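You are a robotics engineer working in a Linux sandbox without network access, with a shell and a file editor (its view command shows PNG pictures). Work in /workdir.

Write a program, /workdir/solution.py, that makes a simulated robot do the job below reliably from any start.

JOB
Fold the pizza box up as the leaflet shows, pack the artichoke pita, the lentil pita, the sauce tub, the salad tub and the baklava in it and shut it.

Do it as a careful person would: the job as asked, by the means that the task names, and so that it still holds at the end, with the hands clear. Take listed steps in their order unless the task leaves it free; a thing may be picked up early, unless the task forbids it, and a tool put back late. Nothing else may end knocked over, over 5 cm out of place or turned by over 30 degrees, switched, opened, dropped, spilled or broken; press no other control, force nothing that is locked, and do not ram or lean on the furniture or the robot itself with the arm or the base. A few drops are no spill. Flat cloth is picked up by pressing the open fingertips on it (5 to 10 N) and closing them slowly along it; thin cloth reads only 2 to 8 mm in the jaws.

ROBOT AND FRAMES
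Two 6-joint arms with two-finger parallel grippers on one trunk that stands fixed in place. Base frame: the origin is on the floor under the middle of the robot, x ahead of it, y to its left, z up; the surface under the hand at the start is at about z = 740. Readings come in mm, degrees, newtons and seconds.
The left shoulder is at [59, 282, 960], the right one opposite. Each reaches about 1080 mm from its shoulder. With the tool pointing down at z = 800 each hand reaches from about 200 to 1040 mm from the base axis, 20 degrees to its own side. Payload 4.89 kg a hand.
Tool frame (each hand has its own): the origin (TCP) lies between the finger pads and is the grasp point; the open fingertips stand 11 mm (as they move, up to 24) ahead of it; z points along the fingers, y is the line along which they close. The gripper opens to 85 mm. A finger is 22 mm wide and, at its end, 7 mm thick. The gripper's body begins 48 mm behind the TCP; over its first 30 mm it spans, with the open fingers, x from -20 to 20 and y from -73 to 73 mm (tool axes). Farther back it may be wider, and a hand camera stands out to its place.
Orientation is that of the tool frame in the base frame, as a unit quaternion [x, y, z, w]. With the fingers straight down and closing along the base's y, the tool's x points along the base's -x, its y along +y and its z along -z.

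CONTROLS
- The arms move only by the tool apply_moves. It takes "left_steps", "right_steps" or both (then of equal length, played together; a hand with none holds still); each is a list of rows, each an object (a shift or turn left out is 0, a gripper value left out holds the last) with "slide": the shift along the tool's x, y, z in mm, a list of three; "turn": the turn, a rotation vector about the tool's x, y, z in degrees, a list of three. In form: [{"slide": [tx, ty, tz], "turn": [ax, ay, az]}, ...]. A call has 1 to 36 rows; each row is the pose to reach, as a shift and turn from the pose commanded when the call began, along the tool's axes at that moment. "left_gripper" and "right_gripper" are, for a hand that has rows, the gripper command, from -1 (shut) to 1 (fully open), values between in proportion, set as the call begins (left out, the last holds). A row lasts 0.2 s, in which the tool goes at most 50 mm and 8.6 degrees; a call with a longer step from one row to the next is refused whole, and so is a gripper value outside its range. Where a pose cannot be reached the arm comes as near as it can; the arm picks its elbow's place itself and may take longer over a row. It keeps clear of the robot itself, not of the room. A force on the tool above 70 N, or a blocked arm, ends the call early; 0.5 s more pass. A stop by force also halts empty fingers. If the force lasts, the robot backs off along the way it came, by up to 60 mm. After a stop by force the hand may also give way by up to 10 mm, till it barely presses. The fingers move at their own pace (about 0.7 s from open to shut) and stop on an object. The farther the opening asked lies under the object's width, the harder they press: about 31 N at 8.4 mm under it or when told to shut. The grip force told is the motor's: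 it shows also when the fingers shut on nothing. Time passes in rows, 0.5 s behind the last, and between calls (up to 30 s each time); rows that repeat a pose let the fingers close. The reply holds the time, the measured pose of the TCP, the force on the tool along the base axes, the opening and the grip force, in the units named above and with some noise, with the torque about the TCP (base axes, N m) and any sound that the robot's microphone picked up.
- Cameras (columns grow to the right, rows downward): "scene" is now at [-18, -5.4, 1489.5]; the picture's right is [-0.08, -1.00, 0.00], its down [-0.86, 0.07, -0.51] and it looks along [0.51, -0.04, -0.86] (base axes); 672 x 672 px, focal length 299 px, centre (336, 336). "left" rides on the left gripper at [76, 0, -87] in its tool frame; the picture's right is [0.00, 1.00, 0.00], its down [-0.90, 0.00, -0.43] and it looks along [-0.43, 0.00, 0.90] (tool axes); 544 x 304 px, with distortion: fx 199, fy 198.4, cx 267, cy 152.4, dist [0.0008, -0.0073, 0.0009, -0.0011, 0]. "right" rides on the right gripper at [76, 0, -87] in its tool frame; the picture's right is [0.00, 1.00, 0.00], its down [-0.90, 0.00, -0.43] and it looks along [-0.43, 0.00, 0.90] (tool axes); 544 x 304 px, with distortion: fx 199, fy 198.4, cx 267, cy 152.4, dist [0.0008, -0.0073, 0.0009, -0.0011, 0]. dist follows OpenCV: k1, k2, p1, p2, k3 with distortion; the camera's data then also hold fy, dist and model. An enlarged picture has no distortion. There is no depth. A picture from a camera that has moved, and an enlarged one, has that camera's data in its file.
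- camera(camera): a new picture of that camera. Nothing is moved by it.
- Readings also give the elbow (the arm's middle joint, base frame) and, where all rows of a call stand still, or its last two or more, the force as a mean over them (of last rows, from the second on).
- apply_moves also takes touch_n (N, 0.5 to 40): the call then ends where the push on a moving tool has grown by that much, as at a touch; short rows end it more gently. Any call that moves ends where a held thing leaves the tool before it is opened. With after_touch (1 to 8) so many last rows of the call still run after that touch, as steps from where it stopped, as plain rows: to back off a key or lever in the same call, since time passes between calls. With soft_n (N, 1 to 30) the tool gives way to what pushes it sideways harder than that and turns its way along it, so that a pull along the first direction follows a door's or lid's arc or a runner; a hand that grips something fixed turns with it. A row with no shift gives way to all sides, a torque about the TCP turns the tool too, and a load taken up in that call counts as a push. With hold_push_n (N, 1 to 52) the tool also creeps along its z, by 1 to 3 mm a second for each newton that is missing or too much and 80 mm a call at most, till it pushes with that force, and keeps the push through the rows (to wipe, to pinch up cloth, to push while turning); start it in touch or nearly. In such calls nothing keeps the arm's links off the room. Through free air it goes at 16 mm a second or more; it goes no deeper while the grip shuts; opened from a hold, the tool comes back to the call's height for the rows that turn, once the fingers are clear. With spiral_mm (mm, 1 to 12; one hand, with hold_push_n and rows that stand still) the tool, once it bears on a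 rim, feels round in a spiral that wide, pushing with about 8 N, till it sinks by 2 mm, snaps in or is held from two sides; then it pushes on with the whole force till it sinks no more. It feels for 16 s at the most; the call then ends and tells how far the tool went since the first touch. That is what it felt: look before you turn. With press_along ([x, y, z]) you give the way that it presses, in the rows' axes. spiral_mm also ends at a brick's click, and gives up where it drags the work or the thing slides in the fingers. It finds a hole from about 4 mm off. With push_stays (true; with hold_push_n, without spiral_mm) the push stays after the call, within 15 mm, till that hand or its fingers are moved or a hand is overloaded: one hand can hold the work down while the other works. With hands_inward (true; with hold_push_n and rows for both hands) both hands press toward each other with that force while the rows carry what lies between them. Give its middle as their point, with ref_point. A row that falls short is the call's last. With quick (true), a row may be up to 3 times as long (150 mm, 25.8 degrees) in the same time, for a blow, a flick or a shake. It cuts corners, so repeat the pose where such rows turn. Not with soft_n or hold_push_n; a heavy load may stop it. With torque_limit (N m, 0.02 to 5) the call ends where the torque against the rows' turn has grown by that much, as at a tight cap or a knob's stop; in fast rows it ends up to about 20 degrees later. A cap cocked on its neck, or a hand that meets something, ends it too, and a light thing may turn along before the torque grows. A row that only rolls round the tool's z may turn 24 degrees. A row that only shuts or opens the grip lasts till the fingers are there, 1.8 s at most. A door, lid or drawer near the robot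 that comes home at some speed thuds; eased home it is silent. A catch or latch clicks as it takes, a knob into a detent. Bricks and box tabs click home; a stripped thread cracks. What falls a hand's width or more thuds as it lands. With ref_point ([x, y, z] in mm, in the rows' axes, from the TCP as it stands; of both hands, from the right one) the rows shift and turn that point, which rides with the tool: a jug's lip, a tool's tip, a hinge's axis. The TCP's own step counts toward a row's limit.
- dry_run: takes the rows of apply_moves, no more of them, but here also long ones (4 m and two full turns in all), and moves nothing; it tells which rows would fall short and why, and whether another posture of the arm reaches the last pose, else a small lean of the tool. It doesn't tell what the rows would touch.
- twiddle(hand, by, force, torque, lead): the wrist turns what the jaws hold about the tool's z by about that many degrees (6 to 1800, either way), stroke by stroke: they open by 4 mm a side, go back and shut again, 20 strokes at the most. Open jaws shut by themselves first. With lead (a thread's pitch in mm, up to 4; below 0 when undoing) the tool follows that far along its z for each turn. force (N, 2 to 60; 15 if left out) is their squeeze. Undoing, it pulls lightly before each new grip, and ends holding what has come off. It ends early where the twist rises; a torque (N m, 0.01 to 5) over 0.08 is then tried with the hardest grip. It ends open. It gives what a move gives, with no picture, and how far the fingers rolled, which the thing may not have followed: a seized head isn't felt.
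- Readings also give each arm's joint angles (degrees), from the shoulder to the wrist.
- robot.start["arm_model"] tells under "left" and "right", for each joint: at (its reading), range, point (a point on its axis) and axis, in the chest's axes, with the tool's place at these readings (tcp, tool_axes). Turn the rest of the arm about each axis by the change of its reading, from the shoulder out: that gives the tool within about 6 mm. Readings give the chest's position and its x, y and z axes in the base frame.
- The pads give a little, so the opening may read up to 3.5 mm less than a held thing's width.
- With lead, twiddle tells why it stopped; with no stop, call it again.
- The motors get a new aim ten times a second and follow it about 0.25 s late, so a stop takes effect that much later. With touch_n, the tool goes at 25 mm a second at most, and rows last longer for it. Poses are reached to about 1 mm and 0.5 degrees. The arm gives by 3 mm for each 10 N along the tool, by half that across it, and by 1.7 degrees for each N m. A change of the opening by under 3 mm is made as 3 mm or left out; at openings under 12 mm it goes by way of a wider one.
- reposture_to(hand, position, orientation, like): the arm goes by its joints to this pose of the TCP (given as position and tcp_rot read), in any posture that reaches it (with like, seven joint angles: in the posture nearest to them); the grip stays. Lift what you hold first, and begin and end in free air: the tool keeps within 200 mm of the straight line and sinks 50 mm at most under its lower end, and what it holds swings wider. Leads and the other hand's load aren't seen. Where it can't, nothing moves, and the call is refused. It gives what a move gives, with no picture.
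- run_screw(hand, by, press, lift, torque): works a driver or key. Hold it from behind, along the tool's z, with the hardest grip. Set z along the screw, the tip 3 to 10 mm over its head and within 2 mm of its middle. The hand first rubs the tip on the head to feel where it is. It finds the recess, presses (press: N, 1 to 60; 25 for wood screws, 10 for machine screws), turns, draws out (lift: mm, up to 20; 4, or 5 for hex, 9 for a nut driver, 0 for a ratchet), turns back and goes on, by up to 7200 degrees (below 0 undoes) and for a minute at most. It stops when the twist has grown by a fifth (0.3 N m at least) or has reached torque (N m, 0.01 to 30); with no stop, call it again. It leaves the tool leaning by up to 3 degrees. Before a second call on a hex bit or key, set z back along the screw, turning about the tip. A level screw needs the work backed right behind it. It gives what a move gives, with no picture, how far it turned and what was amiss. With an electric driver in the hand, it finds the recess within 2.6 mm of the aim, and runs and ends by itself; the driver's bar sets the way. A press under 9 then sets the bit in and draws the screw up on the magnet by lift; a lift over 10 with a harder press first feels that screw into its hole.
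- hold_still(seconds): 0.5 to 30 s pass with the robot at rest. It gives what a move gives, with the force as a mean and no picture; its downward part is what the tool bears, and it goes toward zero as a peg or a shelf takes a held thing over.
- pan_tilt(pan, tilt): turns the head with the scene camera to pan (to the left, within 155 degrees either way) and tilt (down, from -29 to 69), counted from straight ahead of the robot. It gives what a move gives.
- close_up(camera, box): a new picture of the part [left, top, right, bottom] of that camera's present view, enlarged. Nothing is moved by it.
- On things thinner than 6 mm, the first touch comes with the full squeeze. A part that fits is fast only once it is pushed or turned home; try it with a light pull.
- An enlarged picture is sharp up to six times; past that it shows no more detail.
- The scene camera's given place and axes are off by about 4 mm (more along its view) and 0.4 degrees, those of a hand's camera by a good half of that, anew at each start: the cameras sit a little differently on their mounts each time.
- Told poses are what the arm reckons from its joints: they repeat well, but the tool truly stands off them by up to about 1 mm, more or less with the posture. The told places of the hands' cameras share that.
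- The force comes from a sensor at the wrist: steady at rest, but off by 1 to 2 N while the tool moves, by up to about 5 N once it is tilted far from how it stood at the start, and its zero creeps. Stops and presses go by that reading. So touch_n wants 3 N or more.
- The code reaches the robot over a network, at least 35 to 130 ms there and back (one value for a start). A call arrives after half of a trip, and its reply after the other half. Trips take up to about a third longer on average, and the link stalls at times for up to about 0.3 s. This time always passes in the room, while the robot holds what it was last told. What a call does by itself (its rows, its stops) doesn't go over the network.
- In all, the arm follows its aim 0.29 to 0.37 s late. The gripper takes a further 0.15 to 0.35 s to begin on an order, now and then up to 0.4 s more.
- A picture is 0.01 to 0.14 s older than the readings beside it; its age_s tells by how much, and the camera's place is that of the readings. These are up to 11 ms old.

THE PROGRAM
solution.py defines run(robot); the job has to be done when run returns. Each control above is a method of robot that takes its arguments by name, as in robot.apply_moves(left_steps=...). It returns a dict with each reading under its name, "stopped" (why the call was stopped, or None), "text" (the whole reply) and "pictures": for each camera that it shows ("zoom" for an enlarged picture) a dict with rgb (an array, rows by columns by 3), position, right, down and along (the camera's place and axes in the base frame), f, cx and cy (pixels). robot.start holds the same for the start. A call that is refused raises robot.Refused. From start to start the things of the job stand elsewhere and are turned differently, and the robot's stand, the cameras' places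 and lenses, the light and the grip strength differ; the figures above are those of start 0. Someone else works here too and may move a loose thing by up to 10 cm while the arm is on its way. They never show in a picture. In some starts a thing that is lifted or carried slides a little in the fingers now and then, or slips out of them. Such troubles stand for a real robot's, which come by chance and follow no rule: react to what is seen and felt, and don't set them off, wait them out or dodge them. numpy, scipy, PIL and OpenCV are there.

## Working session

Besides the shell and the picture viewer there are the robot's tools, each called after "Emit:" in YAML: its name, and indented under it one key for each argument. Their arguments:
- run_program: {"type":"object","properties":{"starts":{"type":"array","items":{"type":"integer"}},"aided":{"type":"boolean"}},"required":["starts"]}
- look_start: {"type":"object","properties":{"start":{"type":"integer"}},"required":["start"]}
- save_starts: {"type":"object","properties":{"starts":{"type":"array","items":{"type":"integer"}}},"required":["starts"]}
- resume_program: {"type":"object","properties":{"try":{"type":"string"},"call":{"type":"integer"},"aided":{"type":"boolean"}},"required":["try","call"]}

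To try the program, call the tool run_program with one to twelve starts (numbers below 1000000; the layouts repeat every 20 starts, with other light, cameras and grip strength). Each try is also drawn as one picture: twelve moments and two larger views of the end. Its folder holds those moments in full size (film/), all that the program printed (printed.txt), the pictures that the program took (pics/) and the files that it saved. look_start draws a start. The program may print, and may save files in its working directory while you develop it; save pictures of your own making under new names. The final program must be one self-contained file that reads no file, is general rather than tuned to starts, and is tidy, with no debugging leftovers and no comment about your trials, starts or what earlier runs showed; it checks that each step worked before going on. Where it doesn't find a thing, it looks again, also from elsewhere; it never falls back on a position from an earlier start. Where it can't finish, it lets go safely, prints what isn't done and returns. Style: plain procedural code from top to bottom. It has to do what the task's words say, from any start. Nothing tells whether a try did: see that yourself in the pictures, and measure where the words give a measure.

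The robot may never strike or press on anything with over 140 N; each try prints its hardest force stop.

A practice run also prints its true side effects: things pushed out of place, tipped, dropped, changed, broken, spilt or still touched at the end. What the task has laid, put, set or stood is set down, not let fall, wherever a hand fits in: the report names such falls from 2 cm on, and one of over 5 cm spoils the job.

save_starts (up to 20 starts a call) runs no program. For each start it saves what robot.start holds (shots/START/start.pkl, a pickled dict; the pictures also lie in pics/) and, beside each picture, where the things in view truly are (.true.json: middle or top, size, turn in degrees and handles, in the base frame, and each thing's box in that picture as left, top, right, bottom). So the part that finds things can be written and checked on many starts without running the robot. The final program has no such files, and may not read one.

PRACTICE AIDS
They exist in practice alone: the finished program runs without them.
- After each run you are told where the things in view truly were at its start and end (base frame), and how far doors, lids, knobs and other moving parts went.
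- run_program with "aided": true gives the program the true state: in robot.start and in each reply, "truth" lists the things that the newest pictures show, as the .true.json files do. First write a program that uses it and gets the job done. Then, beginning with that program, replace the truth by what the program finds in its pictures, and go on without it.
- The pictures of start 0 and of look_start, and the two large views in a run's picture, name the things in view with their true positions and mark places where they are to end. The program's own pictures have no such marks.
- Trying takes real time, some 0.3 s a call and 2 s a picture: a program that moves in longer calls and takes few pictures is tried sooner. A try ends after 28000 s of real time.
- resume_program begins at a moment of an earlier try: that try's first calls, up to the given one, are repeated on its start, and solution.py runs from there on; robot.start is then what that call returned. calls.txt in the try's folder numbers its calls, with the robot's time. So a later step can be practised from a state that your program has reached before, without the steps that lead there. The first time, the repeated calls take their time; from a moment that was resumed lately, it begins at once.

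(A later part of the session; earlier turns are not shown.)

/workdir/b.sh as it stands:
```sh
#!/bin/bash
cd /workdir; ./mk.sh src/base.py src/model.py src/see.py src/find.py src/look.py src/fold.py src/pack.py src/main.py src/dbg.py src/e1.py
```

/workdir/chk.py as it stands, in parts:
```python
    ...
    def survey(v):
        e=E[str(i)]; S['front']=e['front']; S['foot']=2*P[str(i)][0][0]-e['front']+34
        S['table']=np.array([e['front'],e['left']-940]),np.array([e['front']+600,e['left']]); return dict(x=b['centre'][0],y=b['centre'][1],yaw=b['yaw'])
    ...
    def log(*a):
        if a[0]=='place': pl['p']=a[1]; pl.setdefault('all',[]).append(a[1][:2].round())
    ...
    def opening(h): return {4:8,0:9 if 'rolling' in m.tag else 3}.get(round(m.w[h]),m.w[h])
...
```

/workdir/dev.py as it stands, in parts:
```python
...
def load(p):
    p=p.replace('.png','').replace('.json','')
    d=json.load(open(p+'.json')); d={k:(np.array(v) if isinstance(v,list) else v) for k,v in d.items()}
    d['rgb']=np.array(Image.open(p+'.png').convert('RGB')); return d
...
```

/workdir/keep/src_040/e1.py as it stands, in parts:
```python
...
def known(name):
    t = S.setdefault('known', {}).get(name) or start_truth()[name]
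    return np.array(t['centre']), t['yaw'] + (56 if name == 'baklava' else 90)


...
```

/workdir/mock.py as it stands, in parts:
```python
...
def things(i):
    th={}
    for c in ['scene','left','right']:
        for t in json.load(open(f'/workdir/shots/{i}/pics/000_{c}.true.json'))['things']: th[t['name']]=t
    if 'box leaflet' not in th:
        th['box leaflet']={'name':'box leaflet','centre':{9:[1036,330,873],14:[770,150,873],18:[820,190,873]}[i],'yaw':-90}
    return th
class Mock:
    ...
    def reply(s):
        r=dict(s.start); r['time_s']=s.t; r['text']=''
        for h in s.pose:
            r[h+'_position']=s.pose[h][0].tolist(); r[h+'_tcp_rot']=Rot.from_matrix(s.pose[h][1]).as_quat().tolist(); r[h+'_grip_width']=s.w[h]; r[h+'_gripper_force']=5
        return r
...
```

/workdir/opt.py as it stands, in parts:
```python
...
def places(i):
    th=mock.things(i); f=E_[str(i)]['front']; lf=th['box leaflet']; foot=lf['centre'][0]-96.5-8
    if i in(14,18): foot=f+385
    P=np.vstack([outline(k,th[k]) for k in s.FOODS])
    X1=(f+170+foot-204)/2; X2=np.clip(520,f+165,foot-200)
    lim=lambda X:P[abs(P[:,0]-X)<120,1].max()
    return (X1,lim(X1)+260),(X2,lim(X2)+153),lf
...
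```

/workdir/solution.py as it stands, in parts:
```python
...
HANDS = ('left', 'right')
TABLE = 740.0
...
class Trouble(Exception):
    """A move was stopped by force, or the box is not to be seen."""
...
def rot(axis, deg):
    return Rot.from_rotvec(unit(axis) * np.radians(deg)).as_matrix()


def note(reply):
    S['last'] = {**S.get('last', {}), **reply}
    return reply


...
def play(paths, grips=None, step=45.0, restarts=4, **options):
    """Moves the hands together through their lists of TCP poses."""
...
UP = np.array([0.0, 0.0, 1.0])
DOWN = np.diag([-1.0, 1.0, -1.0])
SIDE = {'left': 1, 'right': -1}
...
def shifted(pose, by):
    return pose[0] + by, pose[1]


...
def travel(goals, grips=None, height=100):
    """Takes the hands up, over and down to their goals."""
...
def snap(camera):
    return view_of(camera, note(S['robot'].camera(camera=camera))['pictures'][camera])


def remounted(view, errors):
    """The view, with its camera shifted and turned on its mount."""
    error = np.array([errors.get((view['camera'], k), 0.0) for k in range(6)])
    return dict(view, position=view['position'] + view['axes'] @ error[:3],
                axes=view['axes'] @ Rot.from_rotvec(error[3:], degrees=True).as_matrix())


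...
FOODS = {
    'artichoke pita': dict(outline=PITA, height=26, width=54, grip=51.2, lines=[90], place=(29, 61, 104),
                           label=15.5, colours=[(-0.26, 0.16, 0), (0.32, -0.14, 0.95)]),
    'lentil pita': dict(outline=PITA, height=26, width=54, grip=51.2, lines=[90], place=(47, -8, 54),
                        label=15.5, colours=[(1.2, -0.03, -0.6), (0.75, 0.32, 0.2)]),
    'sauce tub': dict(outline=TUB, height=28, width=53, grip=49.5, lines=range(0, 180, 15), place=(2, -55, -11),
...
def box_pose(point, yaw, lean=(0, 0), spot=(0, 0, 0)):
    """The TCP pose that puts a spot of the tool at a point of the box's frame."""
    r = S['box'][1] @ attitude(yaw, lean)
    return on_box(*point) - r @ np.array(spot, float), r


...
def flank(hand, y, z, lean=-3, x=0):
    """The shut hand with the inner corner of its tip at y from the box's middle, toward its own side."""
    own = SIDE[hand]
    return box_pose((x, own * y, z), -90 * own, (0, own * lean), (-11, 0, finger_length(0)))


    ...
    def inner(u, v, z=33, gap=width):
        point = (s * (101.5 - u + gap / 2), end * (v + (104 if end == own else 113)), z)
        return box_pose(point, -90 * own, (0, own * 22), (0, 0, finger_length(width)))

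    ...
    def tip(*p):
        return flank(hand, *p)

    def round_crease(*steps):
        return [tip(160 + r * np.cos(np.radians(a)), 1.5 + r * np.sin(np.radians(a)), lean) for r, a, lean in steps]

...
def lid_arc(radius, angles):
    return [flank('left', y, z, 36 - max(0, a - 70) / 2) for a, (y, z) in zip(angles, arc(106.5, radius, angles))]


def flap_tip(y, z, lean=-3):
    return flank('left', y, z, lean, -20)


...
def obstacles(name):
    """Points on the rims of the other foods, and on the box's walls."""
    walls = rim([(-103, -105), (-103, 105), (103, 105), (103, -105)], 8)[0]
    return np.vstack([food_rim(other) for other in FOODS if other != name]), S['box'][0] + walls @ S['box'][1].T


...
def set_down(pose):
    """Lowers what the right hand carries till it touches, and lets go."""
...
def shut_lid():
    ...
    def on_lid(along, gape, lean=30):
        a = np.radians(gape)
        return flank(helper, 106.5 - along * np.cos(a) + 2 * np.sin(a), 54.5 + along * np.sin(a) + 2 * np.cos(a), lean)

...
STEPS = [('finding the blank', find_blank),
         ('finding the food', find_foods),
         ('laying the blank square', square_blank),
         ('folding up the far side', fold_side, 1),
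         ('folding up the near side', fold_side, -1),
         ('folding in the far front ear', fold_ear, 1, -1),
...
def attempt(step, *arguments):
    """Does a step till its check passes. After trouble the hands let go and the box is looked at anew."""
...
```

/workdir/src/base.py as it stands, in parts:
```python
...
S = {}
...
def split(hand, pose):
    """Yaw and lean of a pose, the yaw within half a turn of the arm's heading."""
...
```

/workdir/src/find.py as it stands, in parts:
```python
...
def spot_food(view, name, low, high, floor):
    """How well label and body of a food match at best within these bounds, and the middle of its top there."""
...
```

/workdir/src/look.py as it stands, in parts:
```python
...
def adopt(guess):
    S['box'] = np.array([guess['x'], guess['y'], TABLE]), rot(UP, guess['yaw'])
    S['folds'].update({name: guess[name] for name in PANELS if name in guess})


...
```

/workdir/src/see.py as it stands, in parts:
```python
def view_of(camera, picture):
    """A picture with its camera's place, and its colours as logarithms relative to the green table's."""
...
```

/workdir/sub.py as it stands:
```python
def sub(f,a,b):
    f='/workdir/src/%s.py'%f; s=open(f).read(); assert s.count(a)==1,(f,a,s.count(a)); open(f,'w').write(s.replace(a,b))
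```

Emit:
save_starts:
  starts: [200,201,202,203,204,205,206,207,208,209,210,211,212,213,214,215,216,217,218,219]

```text
shots/200: start.pkl, pics/000_scene.true.json, pics/000_right.true.json, pics/000_left.true.json
shots/201: start.pkl, pics/000_scene.true.json, pics/000_right.true.json, pics/000_left.true.json
shots/202: start.pkl, pics/000_scene.true.json, pics/000_right.true.json, pics/000_left.true.json
shots/203: start.pkl, pics/000_scene.true.json, pics/000_right.true.json, pics/000_left.true.json
shots/204: start.pkl, pics/000_scene.true.json, pics/000_right.true.json, pics/000_left.true.json
shots/205: start.pkl, pics/000_scene.true.json, pics/000_right.true.json, pics/000_left.true.json
shots/206: start.pkl, pics/000_scene.true.json, pics/000_right.true.json, pics/000_left.true.json
shots/207: start.pkl, pics/000_scene.true.json, pics/000_right.true.json, pics/000_left.true.json
shots/208: start.pkl, pics/000_scene.true.json, pics/000_right.true.json, pics/000_left.true.json
shots/209: start.pkl, pics/000_scene.true.json, pics/000_right.true.json, pics/000_left.true.json
shots/210: start.pkl, pics/000_scene.true.json, pics/000_right.true.json, pics/000_left.true.json
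shots/211: start.pkl, pics/000_scene.true.json, pics/000_right.true.json, pics/000_left.true.json
shots/212: start.pkl, pics/000_scene.true.json, pics/000_right.true.json, pics/000_left.true.json
shots/213: start.pkl, pics/000_scene.true.json, pics/000_right.true.json, pics/000_left.true.json
shots/214: start.pkl, pics/000_scene.true.json, pics/000_right.true.json, pics/000_left.true.json
shots/215: start.pkl, pics/000_scene.true.json, pics/000_right.true.json, pics/000_left.true.json
shots/216: start.pkl, pics/000_scene.true.json, pics/000_right.true.json, pics/000_left.true.json
shots/217: start.pkl, pics/000_scene.true.json, pics/000_right.true.json, pics/000_left.true.json
shots/218: start.pkl, pics/000_scene.true.json, pics/000_right.true.json, pics/000_left.true.json
shots/219: start.pkl, pics/000_scene.true.json, pics/000_right.true.json, pics/000_left.true.json
```

```bash
cd /workdir; cat > t_sur.py <<'EOF'
import sys,fv,dev,json,glob,numpy as np
from fv import S
E=json.load(open('/workdir/edges.json'))
for i in map(int,sys.argv[1:]):
    S.clear(); S['folds']={}; S['foods']={}
    th={}
    for c in ('scene','left','right'):
        for t in json.load(open(f'/workdir/shots/{i}/pics/000_{c}.true.json'))['things']: th[t['name']]=t
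    v=fv.view_of('scene',dev.load('/workdir/shots/%d/pics/000_scene.png'%i)); g=fv.survey(v)
    if g is None: print(i,'NONE'); continue
    b=th['pizza box']; fv.adopt(g); out=[]
    for n in fv.FOODS:
        m,top=fv.spot_food(v,n,*S['table'],740.); d=np.linalg.norm((top-th[n]['centre'])[:2]) if n in th else -1
        out.append('%.2f'%m+('(%d!)'%d if d>22 else '?' if d<0 else ''))
    lf=th.get('box leaflet')
    print(i,'box %d,%d,%.0f'%(g['x']-b['centre'][0],g['y']-b['centre'][1],g['yaw']-b['yaw']),'front %d'%(S['front']-E[str(i%20)]['front']),'foot',int(S['foot']-lf['centre'][0]) if lf else '?',*out)
EOF
python3 t_sur.py $(seq 200 219)
```

```text
200 box 2,-6,0 front 7 foot -102 0.64 0.61 0.63 0.68 0.62
201 box -3,2,0 front -1 foot -106 0.55 0.51 0.58 0.74 0.60
202 box 5,7,-0 front 4 foot -90 0.52 0.47 0.49 0.66 0.73
203 box -3,-2,-1 front -2 foot -112 0.64 0.49 0.69 0.74 0.64
204 box -3,4,-1 front -1 foot -107 0.58 0.53 0.66 0.70 0.63
205 box 1,3,1 front 4 foot -98 0.39 0.59 0.31 0.70 0.69
206 box -1,-5,0 front 1 foot -107 0.47 0.51 0.54 0.64 0.50
207 box 2,3,-0 front 4 foot -101 0.58 0.51 0.56 0.73 0.36
208 box 5,1,0 front 10 foot -94 0.55 0.53 0.57 0.66 0.68
209 box -3,4,0 front 1 foot ? 0.70 0.47 0.62 0.79 0.64
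210 box 0,4,-1 front -1 foot -101 0.59 0.60 0.49 0.74 0.75
211 box 4,6,0 front 3 foot -97 0.69 0.60 0.63 0.81 0.76
212 box 1,4,1 front 1 foot -104 0.63 0.56 0.60 0.73 0.58
213 box 4,4,0 front 6 foot -95 0.60 0.43 0.53 0.72 0.86
214 box 7,2,1 front 3 foot ? 0.67 0.55 0.62 0.77 0.68
215 box -3,0,0 front 3 foot ? 0.59 0.55 0.55 0.68 0.85
216 box -6,7,0 front -5 foot -111 0.50 0.44 0.55 0.55 0.76
217 box -3,6,0 front -1 foot -106 0.66 0.59 0.61 0.81 0.65
218 box 1,-5,0 front 3 foot -101 0.52 0.56 0.49 0.76 0.64
219 box 4,12,0 front 4 foot -101 0.60 0.44 0.65 0.74 0.76
```

```bash
cd /workdir; sed -i 's/14:\[770,150,873\]/14:[785,211,873]/; s/9:\[1036,330,873\]/9:[1033,215,873]/' mock.py; sed -i "s/\[i\],'yaw':-90}/[i],'yaw':-86 if i==14 else -90}/" mock.py; python3 - <<'EOF'
import glob,re,json,mock
E=json.load(open('/workdir/edges.json')); P=json.load(open('/workdir/places.json'))
for d in sorted(glob.glob('/workdir/runs/04[34]*')):
    i=int(d.split('start')[1])%20; l=[l for l in open(d+'/log.txt') if l.startswith('place')][0]
    foot=float(l.split(']')[1].split()[1]); lf=mock.things(i)['box leaflet']
    print(i,foot,'mock',2*P[str(i)][0][0]-E[str(i)]['front']+34,'rel',foot-lf['centre'][0],lf['yaw'])
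print({i:mock.things(i)['box leaflet']['yaw'] for i in range(20)})
EOF
python3 chk.py
```

```text
7 585.0 mock 585.5 rel -105.0 -88.0
9 927.0 mock 931.5 rel -106.0 -90
6 633.0 mock 632.5 rel -104.0 -89.0
17 642.0 mock 640.5 rel -103.0 -91.0
0 621.0 mock 624.5 rel -108.0 -93.0
2 624.0 mock 627.5 rel -108.0 -86.0
3 726.0 mock 727.5 rel -106.0 -91.0
4 585.0 mock 584.5 rel -104.0 -91.0
12 576.0 mock 575.5 rel -104.0 -91.0
14 678.0 mock 685.0 rel -107.0 -86
{0: -93.0, 1: -92.0, 2: -86.0, 3: -91.0, 4: -91.0, 5: -91.0, 6: -89.0, 7: -88.0, 8: -87.0, 9: -90, 10: -90.0, 11: -90.0, 12: -91.0, 13: -90.0, 14: -86, 15: -90.0, 16: -90.0, 17: -91.0, 18: -90, 19: -89.0}
t 442 place diffs [(4, [-9.0, -2.0]), (5, [10.0, 10.0]), (7, [-8.0, -11.0]), (9, [-9.0, -9.0]), (15, [-9.0, -9.0]), (16, [15.0, 14.0]), (18, [-7.0, -10.0])]
folding up the far side left leaflet | 14:18 9:19 8:20 2:20 6:20 19:21 7:22 | link1 #10
folding the wings and the flap of the lid left leaflet | 7:11 14:13 2:15 8:17 12:17 4:20 19:22 | link1 #121
packing the lentil pita right leaflet | 3:21 | link1 #148
folding in the far front ear right leaflet | 12:11 4:20 | link-1 #27
```

```bash
cd /workdir; cat runs/0*/log.txt 2>/dev/null | grep -o "#[0-9]* .*" | grep -v "^#[0-9]* q" | sed -E 's/#[0-9]+ //; s/[0-9]+(\.[0-9]+)?/N/g; s/(left|right) hand/H/g' | cut -c1-130 | sort | uniq -c | sort -rn | head -20
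python3 - <<'EOF'
from sub import sub
sub('base','''        stopped, short = reply['stopped'] or '', re.search(r'out of reach.*?row (\\d+).*?short by (\\d+)', reply['text'])
        if stopped and 'left the tool' not in stopped and 'as much as was asked' not in stopped:
            raise Trouble(stopped)
        if short:
            done = first + int(short.group(1))
            if int(short.group(2)) > 25 and (done == total or not restarts):
                raise Trouble('a pose is out of reach')
        elif 'left the tool' in stopped:
            done = first + int(re.search(r'in row (\\d+)', reply['text']).group(1)) - 1
        else:
            done = total
        if done < total and restarts:
            return play({h: rows[h][done:] for h in rows}, grips, step, restarts - 1, **options)
        if stopped:
            break
        first += 36
    return reply
''','''        stopped, done = reply['stopped'] or '', total
        if stopped and 'left the tool' not in stopped and 'as much as was asked' not in stopped:
            raise Trouble(stopped)
        short = re.search(r'out of reach.*?row (\\d+).*?short by (\\d+)', reply['text'])
        slipped = re.search(r'row (\\d+).*left the tool', reply['text'])
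        if short:
            done = first + int(short.group(1))
            if int(short.group(2)) > 25 and (done == total or not restarts):
                raise Trouble('a pose is out of reach')
        elif slipped:
            done = first + int(slipped.group(1)) - 1
        if done < total and restarts:
            play({h: rows[h][done:] for h in rows}, grips, step, restarts - 1, **options)
        if done < total or stopped:
            return
''')
sub('base','''    first, total = 0, len(next(iter(rows.values())))
    while first < total:
''','''    total = len(next(iter(rows.values())))
    for first in range(0, total, 36):
''')
sub('base','''    """Moves the hands together through their lists of TCP poses."""
''','''    """Moves the hands together through their lists of TCP poses, and on after a row that is cut short harmlessly."""
''')
sub('base',"    return play(paths, grips)\n","    play(paths, grips)\n")
sub('base','"""A move was stopped by force, or the box is not to be seen."""','"""A move was stopped, or the box is not to be seen or felt where it should be."""')
sub('look','''def find_blank():
    """Finds the table and the blank, and on the blank's outline how the cameras sit on their mounts."""
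    S['mounts'] = {}
    scene = snap('scene')
    guess = survey(scene)
    if guess is None:
        travel({hand: (np.array([520, 560 * SIDE[hand], TABLE + 380]), DOWN) for hand in HANDS})
        note(S['robot'].pan_tilt(pan=10, tilt=55))
        return False
    adopt(guess)
''','''def calibrate(scene, guess):
    """Fits the blank's place together with how the cameras sit on their mounts. True if its outline then fits all views."""
    adopt(guess)
''')
sub('look','''    if fit < 0.6:
        return False
    adopt(guess)
    S['mounts'] = {key: guess[key] for key in errors}
    S['views'] = [remounted(view, guess) for view in (scene, *views)]
    return survey(S['views'][0]) is not None
''','''    adopt(guess)
    S['mounts'] = {key: guess[key] for key in errors}
    S['views'] = [remounted(view, guess) for view in (scene, *views)]
    return fit > 0.8


def find_blank():
    """Finds the table and the blank. If it fails, the arms go out of the way and the head turns for another try."""
    S['mounts'] = {}
    scene = snap('scene')
    guess = survey(scene)
    if guess and calibrate(scene, guess) and survey(S['views'][0]):
        return True
    travel({hand: (np.array([600, 380 * SIDE[hand], TABLE + 330]), DOWN) for hand in HANDS})
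    note(S['robot'].pan_tilt(pan=0, tilt=56))
    return False
''')
sub('pack','''    set_down(box_pose((x, y, 7.5''','''    if not held:
        print(f'The {name} is not in the hand.')
    set_down(box_pose((x, y, 7.5''')
sub('main','''def attempt(step, *arguments):''','''def attempt(what, step, *arguments):''')
sub('main',"            log('CHECK FAILED')\n","            print(f'The check after {what} failed.')\n            log('CHECK FAILED')\n")
sub('main',"print('Trouble:', trouble)","print(f'Trouble in {what}: {trouble}')")
sub('main','''    for k, (_, *step) in enumerate(STEPS):
''','''    for k, step in enumerate(STEPS):
''')
sub('dbg',"ok = attempt(*step)","ok = attempt(what, *step)")
EOF
cat > fin.py <<'EOF'
"""builds the final solution.py"""
import re, ast
s=''.join(open('/workdir/src/%s.py'%f).read() for f in 'base model see find look fold pack main'.split())
s=''.join(l for l in s.splitlines(True) if not re.match(r"\s*((show|log|log_fit)\(|S\['dbg'\])",l))
s=open('/workdir/src/head.py').read()+s
open('/workdir/solution.py','w').write(s); tree=ast.parse(s)
names=[n.id for n in ast.walk(tree) if isinstance(n,ast.Name) and isinstance(n.ctx,ast.Load)]
for f in tree.body:
    if isinstance(f,ast.FunctionDef):
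        if f.name not in names and f.name!='run': print('unused function',f.name)
        st={n.id for n in ast.walk(f) if isinstance(n,ast.Name) and isinstance(n.ctx,ast.Store)}|{a.arg for n in ast.walk(f) if isinstance(n,ast.arguments) for a in n.args}
        ld={n.id for n in ast.walk(f) if isinstance(n,ast.Name) and isinstance(n.ctx,ast.Load)}
        if st-ld-{'_'}: print('unused in',f.name,st-ld-{'_'})
    elif isinstance(f,ast.Assign) and f.targets[0].id not in names: print('unused',f.targets[0].id)
print(len(s.splitlines()),'lines; long:',[(k+1,len(l)) for k,l in enumerate(s.splitlines()) if len(l)>130])
EOF
cat > src/head.py <<'EOF'
"""Folds a pizza box from its flat blank, packs five foods in it and shuts it.

One hand holds the card down while the other creases it. Folded card springs about half of the way back, so most
creases are folded right over. Between the steps a hinged model of the box is fitted to the hands' pictures.

Lengths are in mm and angles in degrees. A pose is (position, rotation matrix). The box's frame has its origin on the
table under the middle of the base panel, x toward the far side wall and y toward the lid. S holds all that is known.
"""
EOF
python3 fin.py
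```

```text
    650 stopped in row N (H): the held thing left the tool; the commanded pose is now the measured one
     25 stopped in row N (H): the force on the tool changed by as much as was asked; the commanded pose now lies on the row's line, as far
     24 stopped in row N (H): the held thing left the tool
     20 heard: click, click
     19 stopped in row N (H): the force on the tool passed its limit at N N (the readings are from after the stop); the commanded pose is 
     18 stops so far: N, the hardest at N N
      9 hardest press of base, trunk or arm so far: N N
      8 stopped in row N (H): the force on the tool passed its limit at N N (the readings are from after the stop)
      5 heard: thud
      4 right joints allow a turn about the tool's z of: [N, -N]
      3 H out of reach, approached as far as the arm can: row N (row N: joint N at its end (N is at the shoulder); short by N mm and N deg
      2 stops so far: N, the hardest at N N | stopped in row N (H): the force on the tool passed its limit at N N (the readings are from a
      2 H out of reach, approached as far as the arm can: row N (row N: the arm would meet the other arm; short by N mm and N degrees)
      1 the left upper arm leant on something, up to N N | hardest press of base, trunk or arm so far: N N
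      1 the left forearm leant on something, up to N N
      1 left joints allow a turn about the tool's z of: [N, -N] | right joints allow a turn about the tool's z of: [N, -N] | stopped in ro
      1 left joints allow a turn about the tool's z of: [N, -N]
      1 hardest press of base, trunk or arm so far: N N | stopped in row N (H): the held thing left the tool; the commanded pose is now th
      1 H out of reach, approached as far as the arm can: row N (row N: the arm would meet the robot's body; short by N mm and N degrees) 
      1 H out of reach, approached as far as the arm can: row N (row N: the arm would meet the robot's body; short by N mm and N degrees)
1172 lines; long: [(678, 137), (737, 132), (764, 141), (769, 159), (797, 137), (894, 147), (955, 131), (1101, 146), (1104, 141), (1138, 131)]
```

```bash
cd /workdir; grep -l "thud" runs/0*/log.txt | tr '\n' ' '; python3 - <<'EOF'
from sub import sub
sub('fold','''        play({hand: [tip(crease + length * np.cos(a) - overlap * np.cos(a / 2), length * np.sin(a) - overlap * np.sin(a / 2) * (a > 0.3))
                     for a in np.radians([3, 7, 12, 17, 24, 32, 41, 50, 58])]})
''','''        play({hand: [tip(crease + length * np.cos(a) - overlap * np.cos(a / 2),
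                         length * np.sin(a) - overlap * np.sin(a / 2) * (a > 0.3))
                     for a in np.radians([3, 7, 12, 17, 24, 32, 41, 50, 58])]})
''')
sub('fold','''    play({hand: [inner(15, 36)] * 3 + [inner(30, 26), inner(38, 12), inner(38, -5), inner(34, -18), inner(28, -26)]}, {hand: width})
''','''    sweep = [(15, 36)] * 3 + [(30, 26), (38, 12), (38, -5), (34, -18), (28, -26)]
    play({hand: [inner(*p) for p in sweep]}, {hand: width})
''')
sub('fold','''    play({hand: [tip(*p) for p in [(224, 14, 15), (218, 14, 36), (195, 14, 36), (184, 14, 36)] + [(176, 14, 36)] * 3]
          + round_crease((20.5, 50, 36), (21.5, 63, 36), (22.5, 76, 36), (23.5, 90, 36), (24.5, 103, 32), (25.5, 114, 28), (25.5, 114, 28))})
''','''    under = [tip(224, 14, 15)] + [tip(y, 14, 36) for y in (218, 195, 184, 176, 176, 176)]
    play({hand: under + round_crease((20.5, 50, 36), (21.5, 63, 36), (22.5, 76, 36), (23.5, 90, 36),
                                     (24.5, 103, 32), (25.5, 114, 28), (25.5, 114, 28))})
''')
sub('fold','''    play({hand: [tip(174, 14, 30)] + round_crease((16, 66, 30), (17, 97, 28), (19, 123, 22), (21.5, 141, 14), (22.5, 152, 8), (22.5, 160, 2), (22.5, 160, 2))})
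''','''    play({hand: [tip(174, 14, 30)] + round_crease((16, 66, 30), (17, 97, 28), (19, 123, 22), (21.5, 141, 14),
                                                  (22.5, 152, 8), (22.5, 160, 2), (22.5, 160, 2))})
''')
sub('fold','''    """Straddles the front wall and closes the hand as it turns, so that the inner finger follows the inner wall down. False at a jam."""
''','''    """Straddles the front wall and narrows the hand as it turns, to take the inner wall down. False at a jam."""
''')
sub('fold','''    play({hand: [flap_tip(*p) for p in [(410, 13, 30), (398, 13, 30), (388, 15, 30), (376, 26, 26), (362, 31, 20), (350, 29, 15), (350, 29, 15)]]})
''','''    sweep = [(410, 13, 30), (398, 13, 30), (388, 15, 30), (376, 26, 26), (362, 31, 20), (350, 29, 15), (350, 29, 15)]
    play({hand: [flap_tip(*p) for p in sweep]})
''')
sub('pack','''    def room(line):
        low, high = (np.abs((points - centre) @ rot(UP, line)) - [FOODS[name]['width'] / 2, 0, 0] for points in obstacles(name))
        return min(np.maximum(low[:, 0] - 8, 2 * (low[:, 1] - 11)).min(), np.maximum(high[:, 0] - 27, 2 * (high[:, 1] - 14)).min())
''','''    def room_at(points, line, thickness, breadth):
        along, across, _ = np.abs((points - centre) @ rot(UP, line)).T
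        return np.maximum(along - FOODS[name]['width'] / 2 - thickness, 2 * (across - breadth)).min()

    def room(line):
        foods, walls = obstacles(name)
        return min(room_at(foods, line, 8, 11), room_at(walls, line, 27, 14))
''')
sub('pack','''    play({helper: lid_arc(235, range(4, 93, 11)) + [on_lid(s, a) for s, a in [(170, 80), (155, 68), (140, 56), (125, 44), (112, 34), (105, 26)]]})
''','''    lowering = [(170, 80), (155, 68), (140, 56), (125, 44), (112, 34), (105, 26)]
    play({helper: lid_arc(235, range(4, 93, 11)) + [on_lid(*p) for p in lowering]})
''')
sub('pack','''    play({helper: [shifted(S['aim'][helper], UP * 15), flank(helper, 135, 100, 15), flank(helper, 125, 38, 10), flank(helper, 108, 38, 10)]})
''','''    backing = [(135, 100, 15), (125, 38, 10), (108, 38, 10)]
    play({helper: [shifted(S['aim'][helper], UP * 15)] + [flank(helper, *p) for p in backing]})
''')
sub('pack','''def shut_lid():
    hand, helper''','''def shut_lid():
    """The left hand lowers the lid and then backs the box. The right hand bends the flap in and presses the lid home."""
    hand, helper''')
sub('main','''    pinching = {hand: opening(hand) + 20 for hand in HANDS if 1.5 < opening(hand) < 40 and S['last'][hand + '_gripper_force'] > 12}
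''','''    pinching = {hand: opening(hand) + 20 for hand in HANDS if 1.5 < opening(hand) < 40 and squeeze(hand) > 12}
''')
sub('pack',"S['last']['right_gripper_force'] > 0.7","squeeze('right') > 0.7")
sub('base','''def between(a, b, t):''','''def squeeze(hand):
    return S['last'][hand + '_gripper_force']


def between(a, b, t):''')
EOF
./b.sh; python3 chk.py | head -3; python3 fin.py; grep -n "#" solution.py | head; sed -n '/^def withdraw/,$p' solution.py
```

```text
runs/038_start57/log.txt runs/038_start72/log.txt runs/039_start72/log.txt t 442 place diffs [(4, [-9.0, -2.0]), (5, [10.0, 10.0]), (7, [-8.0, -11.0]), (9, [-9.0, -9.0]), (15, [-9.0, -9.0]), (16, [15.0, 14.0]), (18, [-7.0, -10.0])]
folding up the far side left leaflet | 14:18 9:19 8:20 2:20 6:20 19:21 7:22 | link1 #10
folding the wings and the flap of the lid left leaflet | 7:11 14:13 2:15 8:17 12:17 4:20 19:22 | link1 #121
1188 lines; long: []
341:# lines: the ways along which the jaws may close; place: x, y and that way in the box; colours: of label and body.
def withdraw():
    """Sets a carried food back, lets go of the card and lifts both hands clear."""
    if S['carried']:
        set_down(S['carried'][2])
    S['aim'] = {hand: measured(hand) for hand in HANDS}
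    pinching = {hand: opening(hand) + 20 for hand in HANDS if 1.5 < opening(hand) < 40 and squeeze(hand) > 12}
    play({hand: [S['aim'][hand]] * 3 + [raised(S['aim'][hand], 150)] for hand in HANDS}, pinching, step=20)
    S['holder'] = None


def attempt(what, step, *arguments):
    """Does a step till its check passes. After trouble the hands let go and the box is looked at anew."""
    troubled = False
    for _ in range(4):
        try:
            if troubled:
                withdraw()
                if 'box' in S:
                    look(*S.get('doubts', []))
            troubled = False
            if step(*arguments):
                return True
            print(f'The check after {what} failed.')
        except (Trouble, S['robot'].Refused) as trouble:
            print(f'Trouble in {what}: {trouble}')
            troubled = True
    return False


def run(robot):
    begin(robot)
    for k, step in enumerate(STEPS):
        if not attempt(*step):
            print('Not done:', '; '.join(what for what, *_ in STEPS[k:]))
            try:
                withdraw()
            except (Trouble, robot.Refused) as trouble:
                print('The hands could not be lifted clear:', trouble)
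            return
    print('The box is folded, packed and shut.')
```

```bash
cd /workdir; cp solution.py keep/final_045.py; rm -rf keep/src_045; cp -r src keep/src_045
```

```text
(no output)
```

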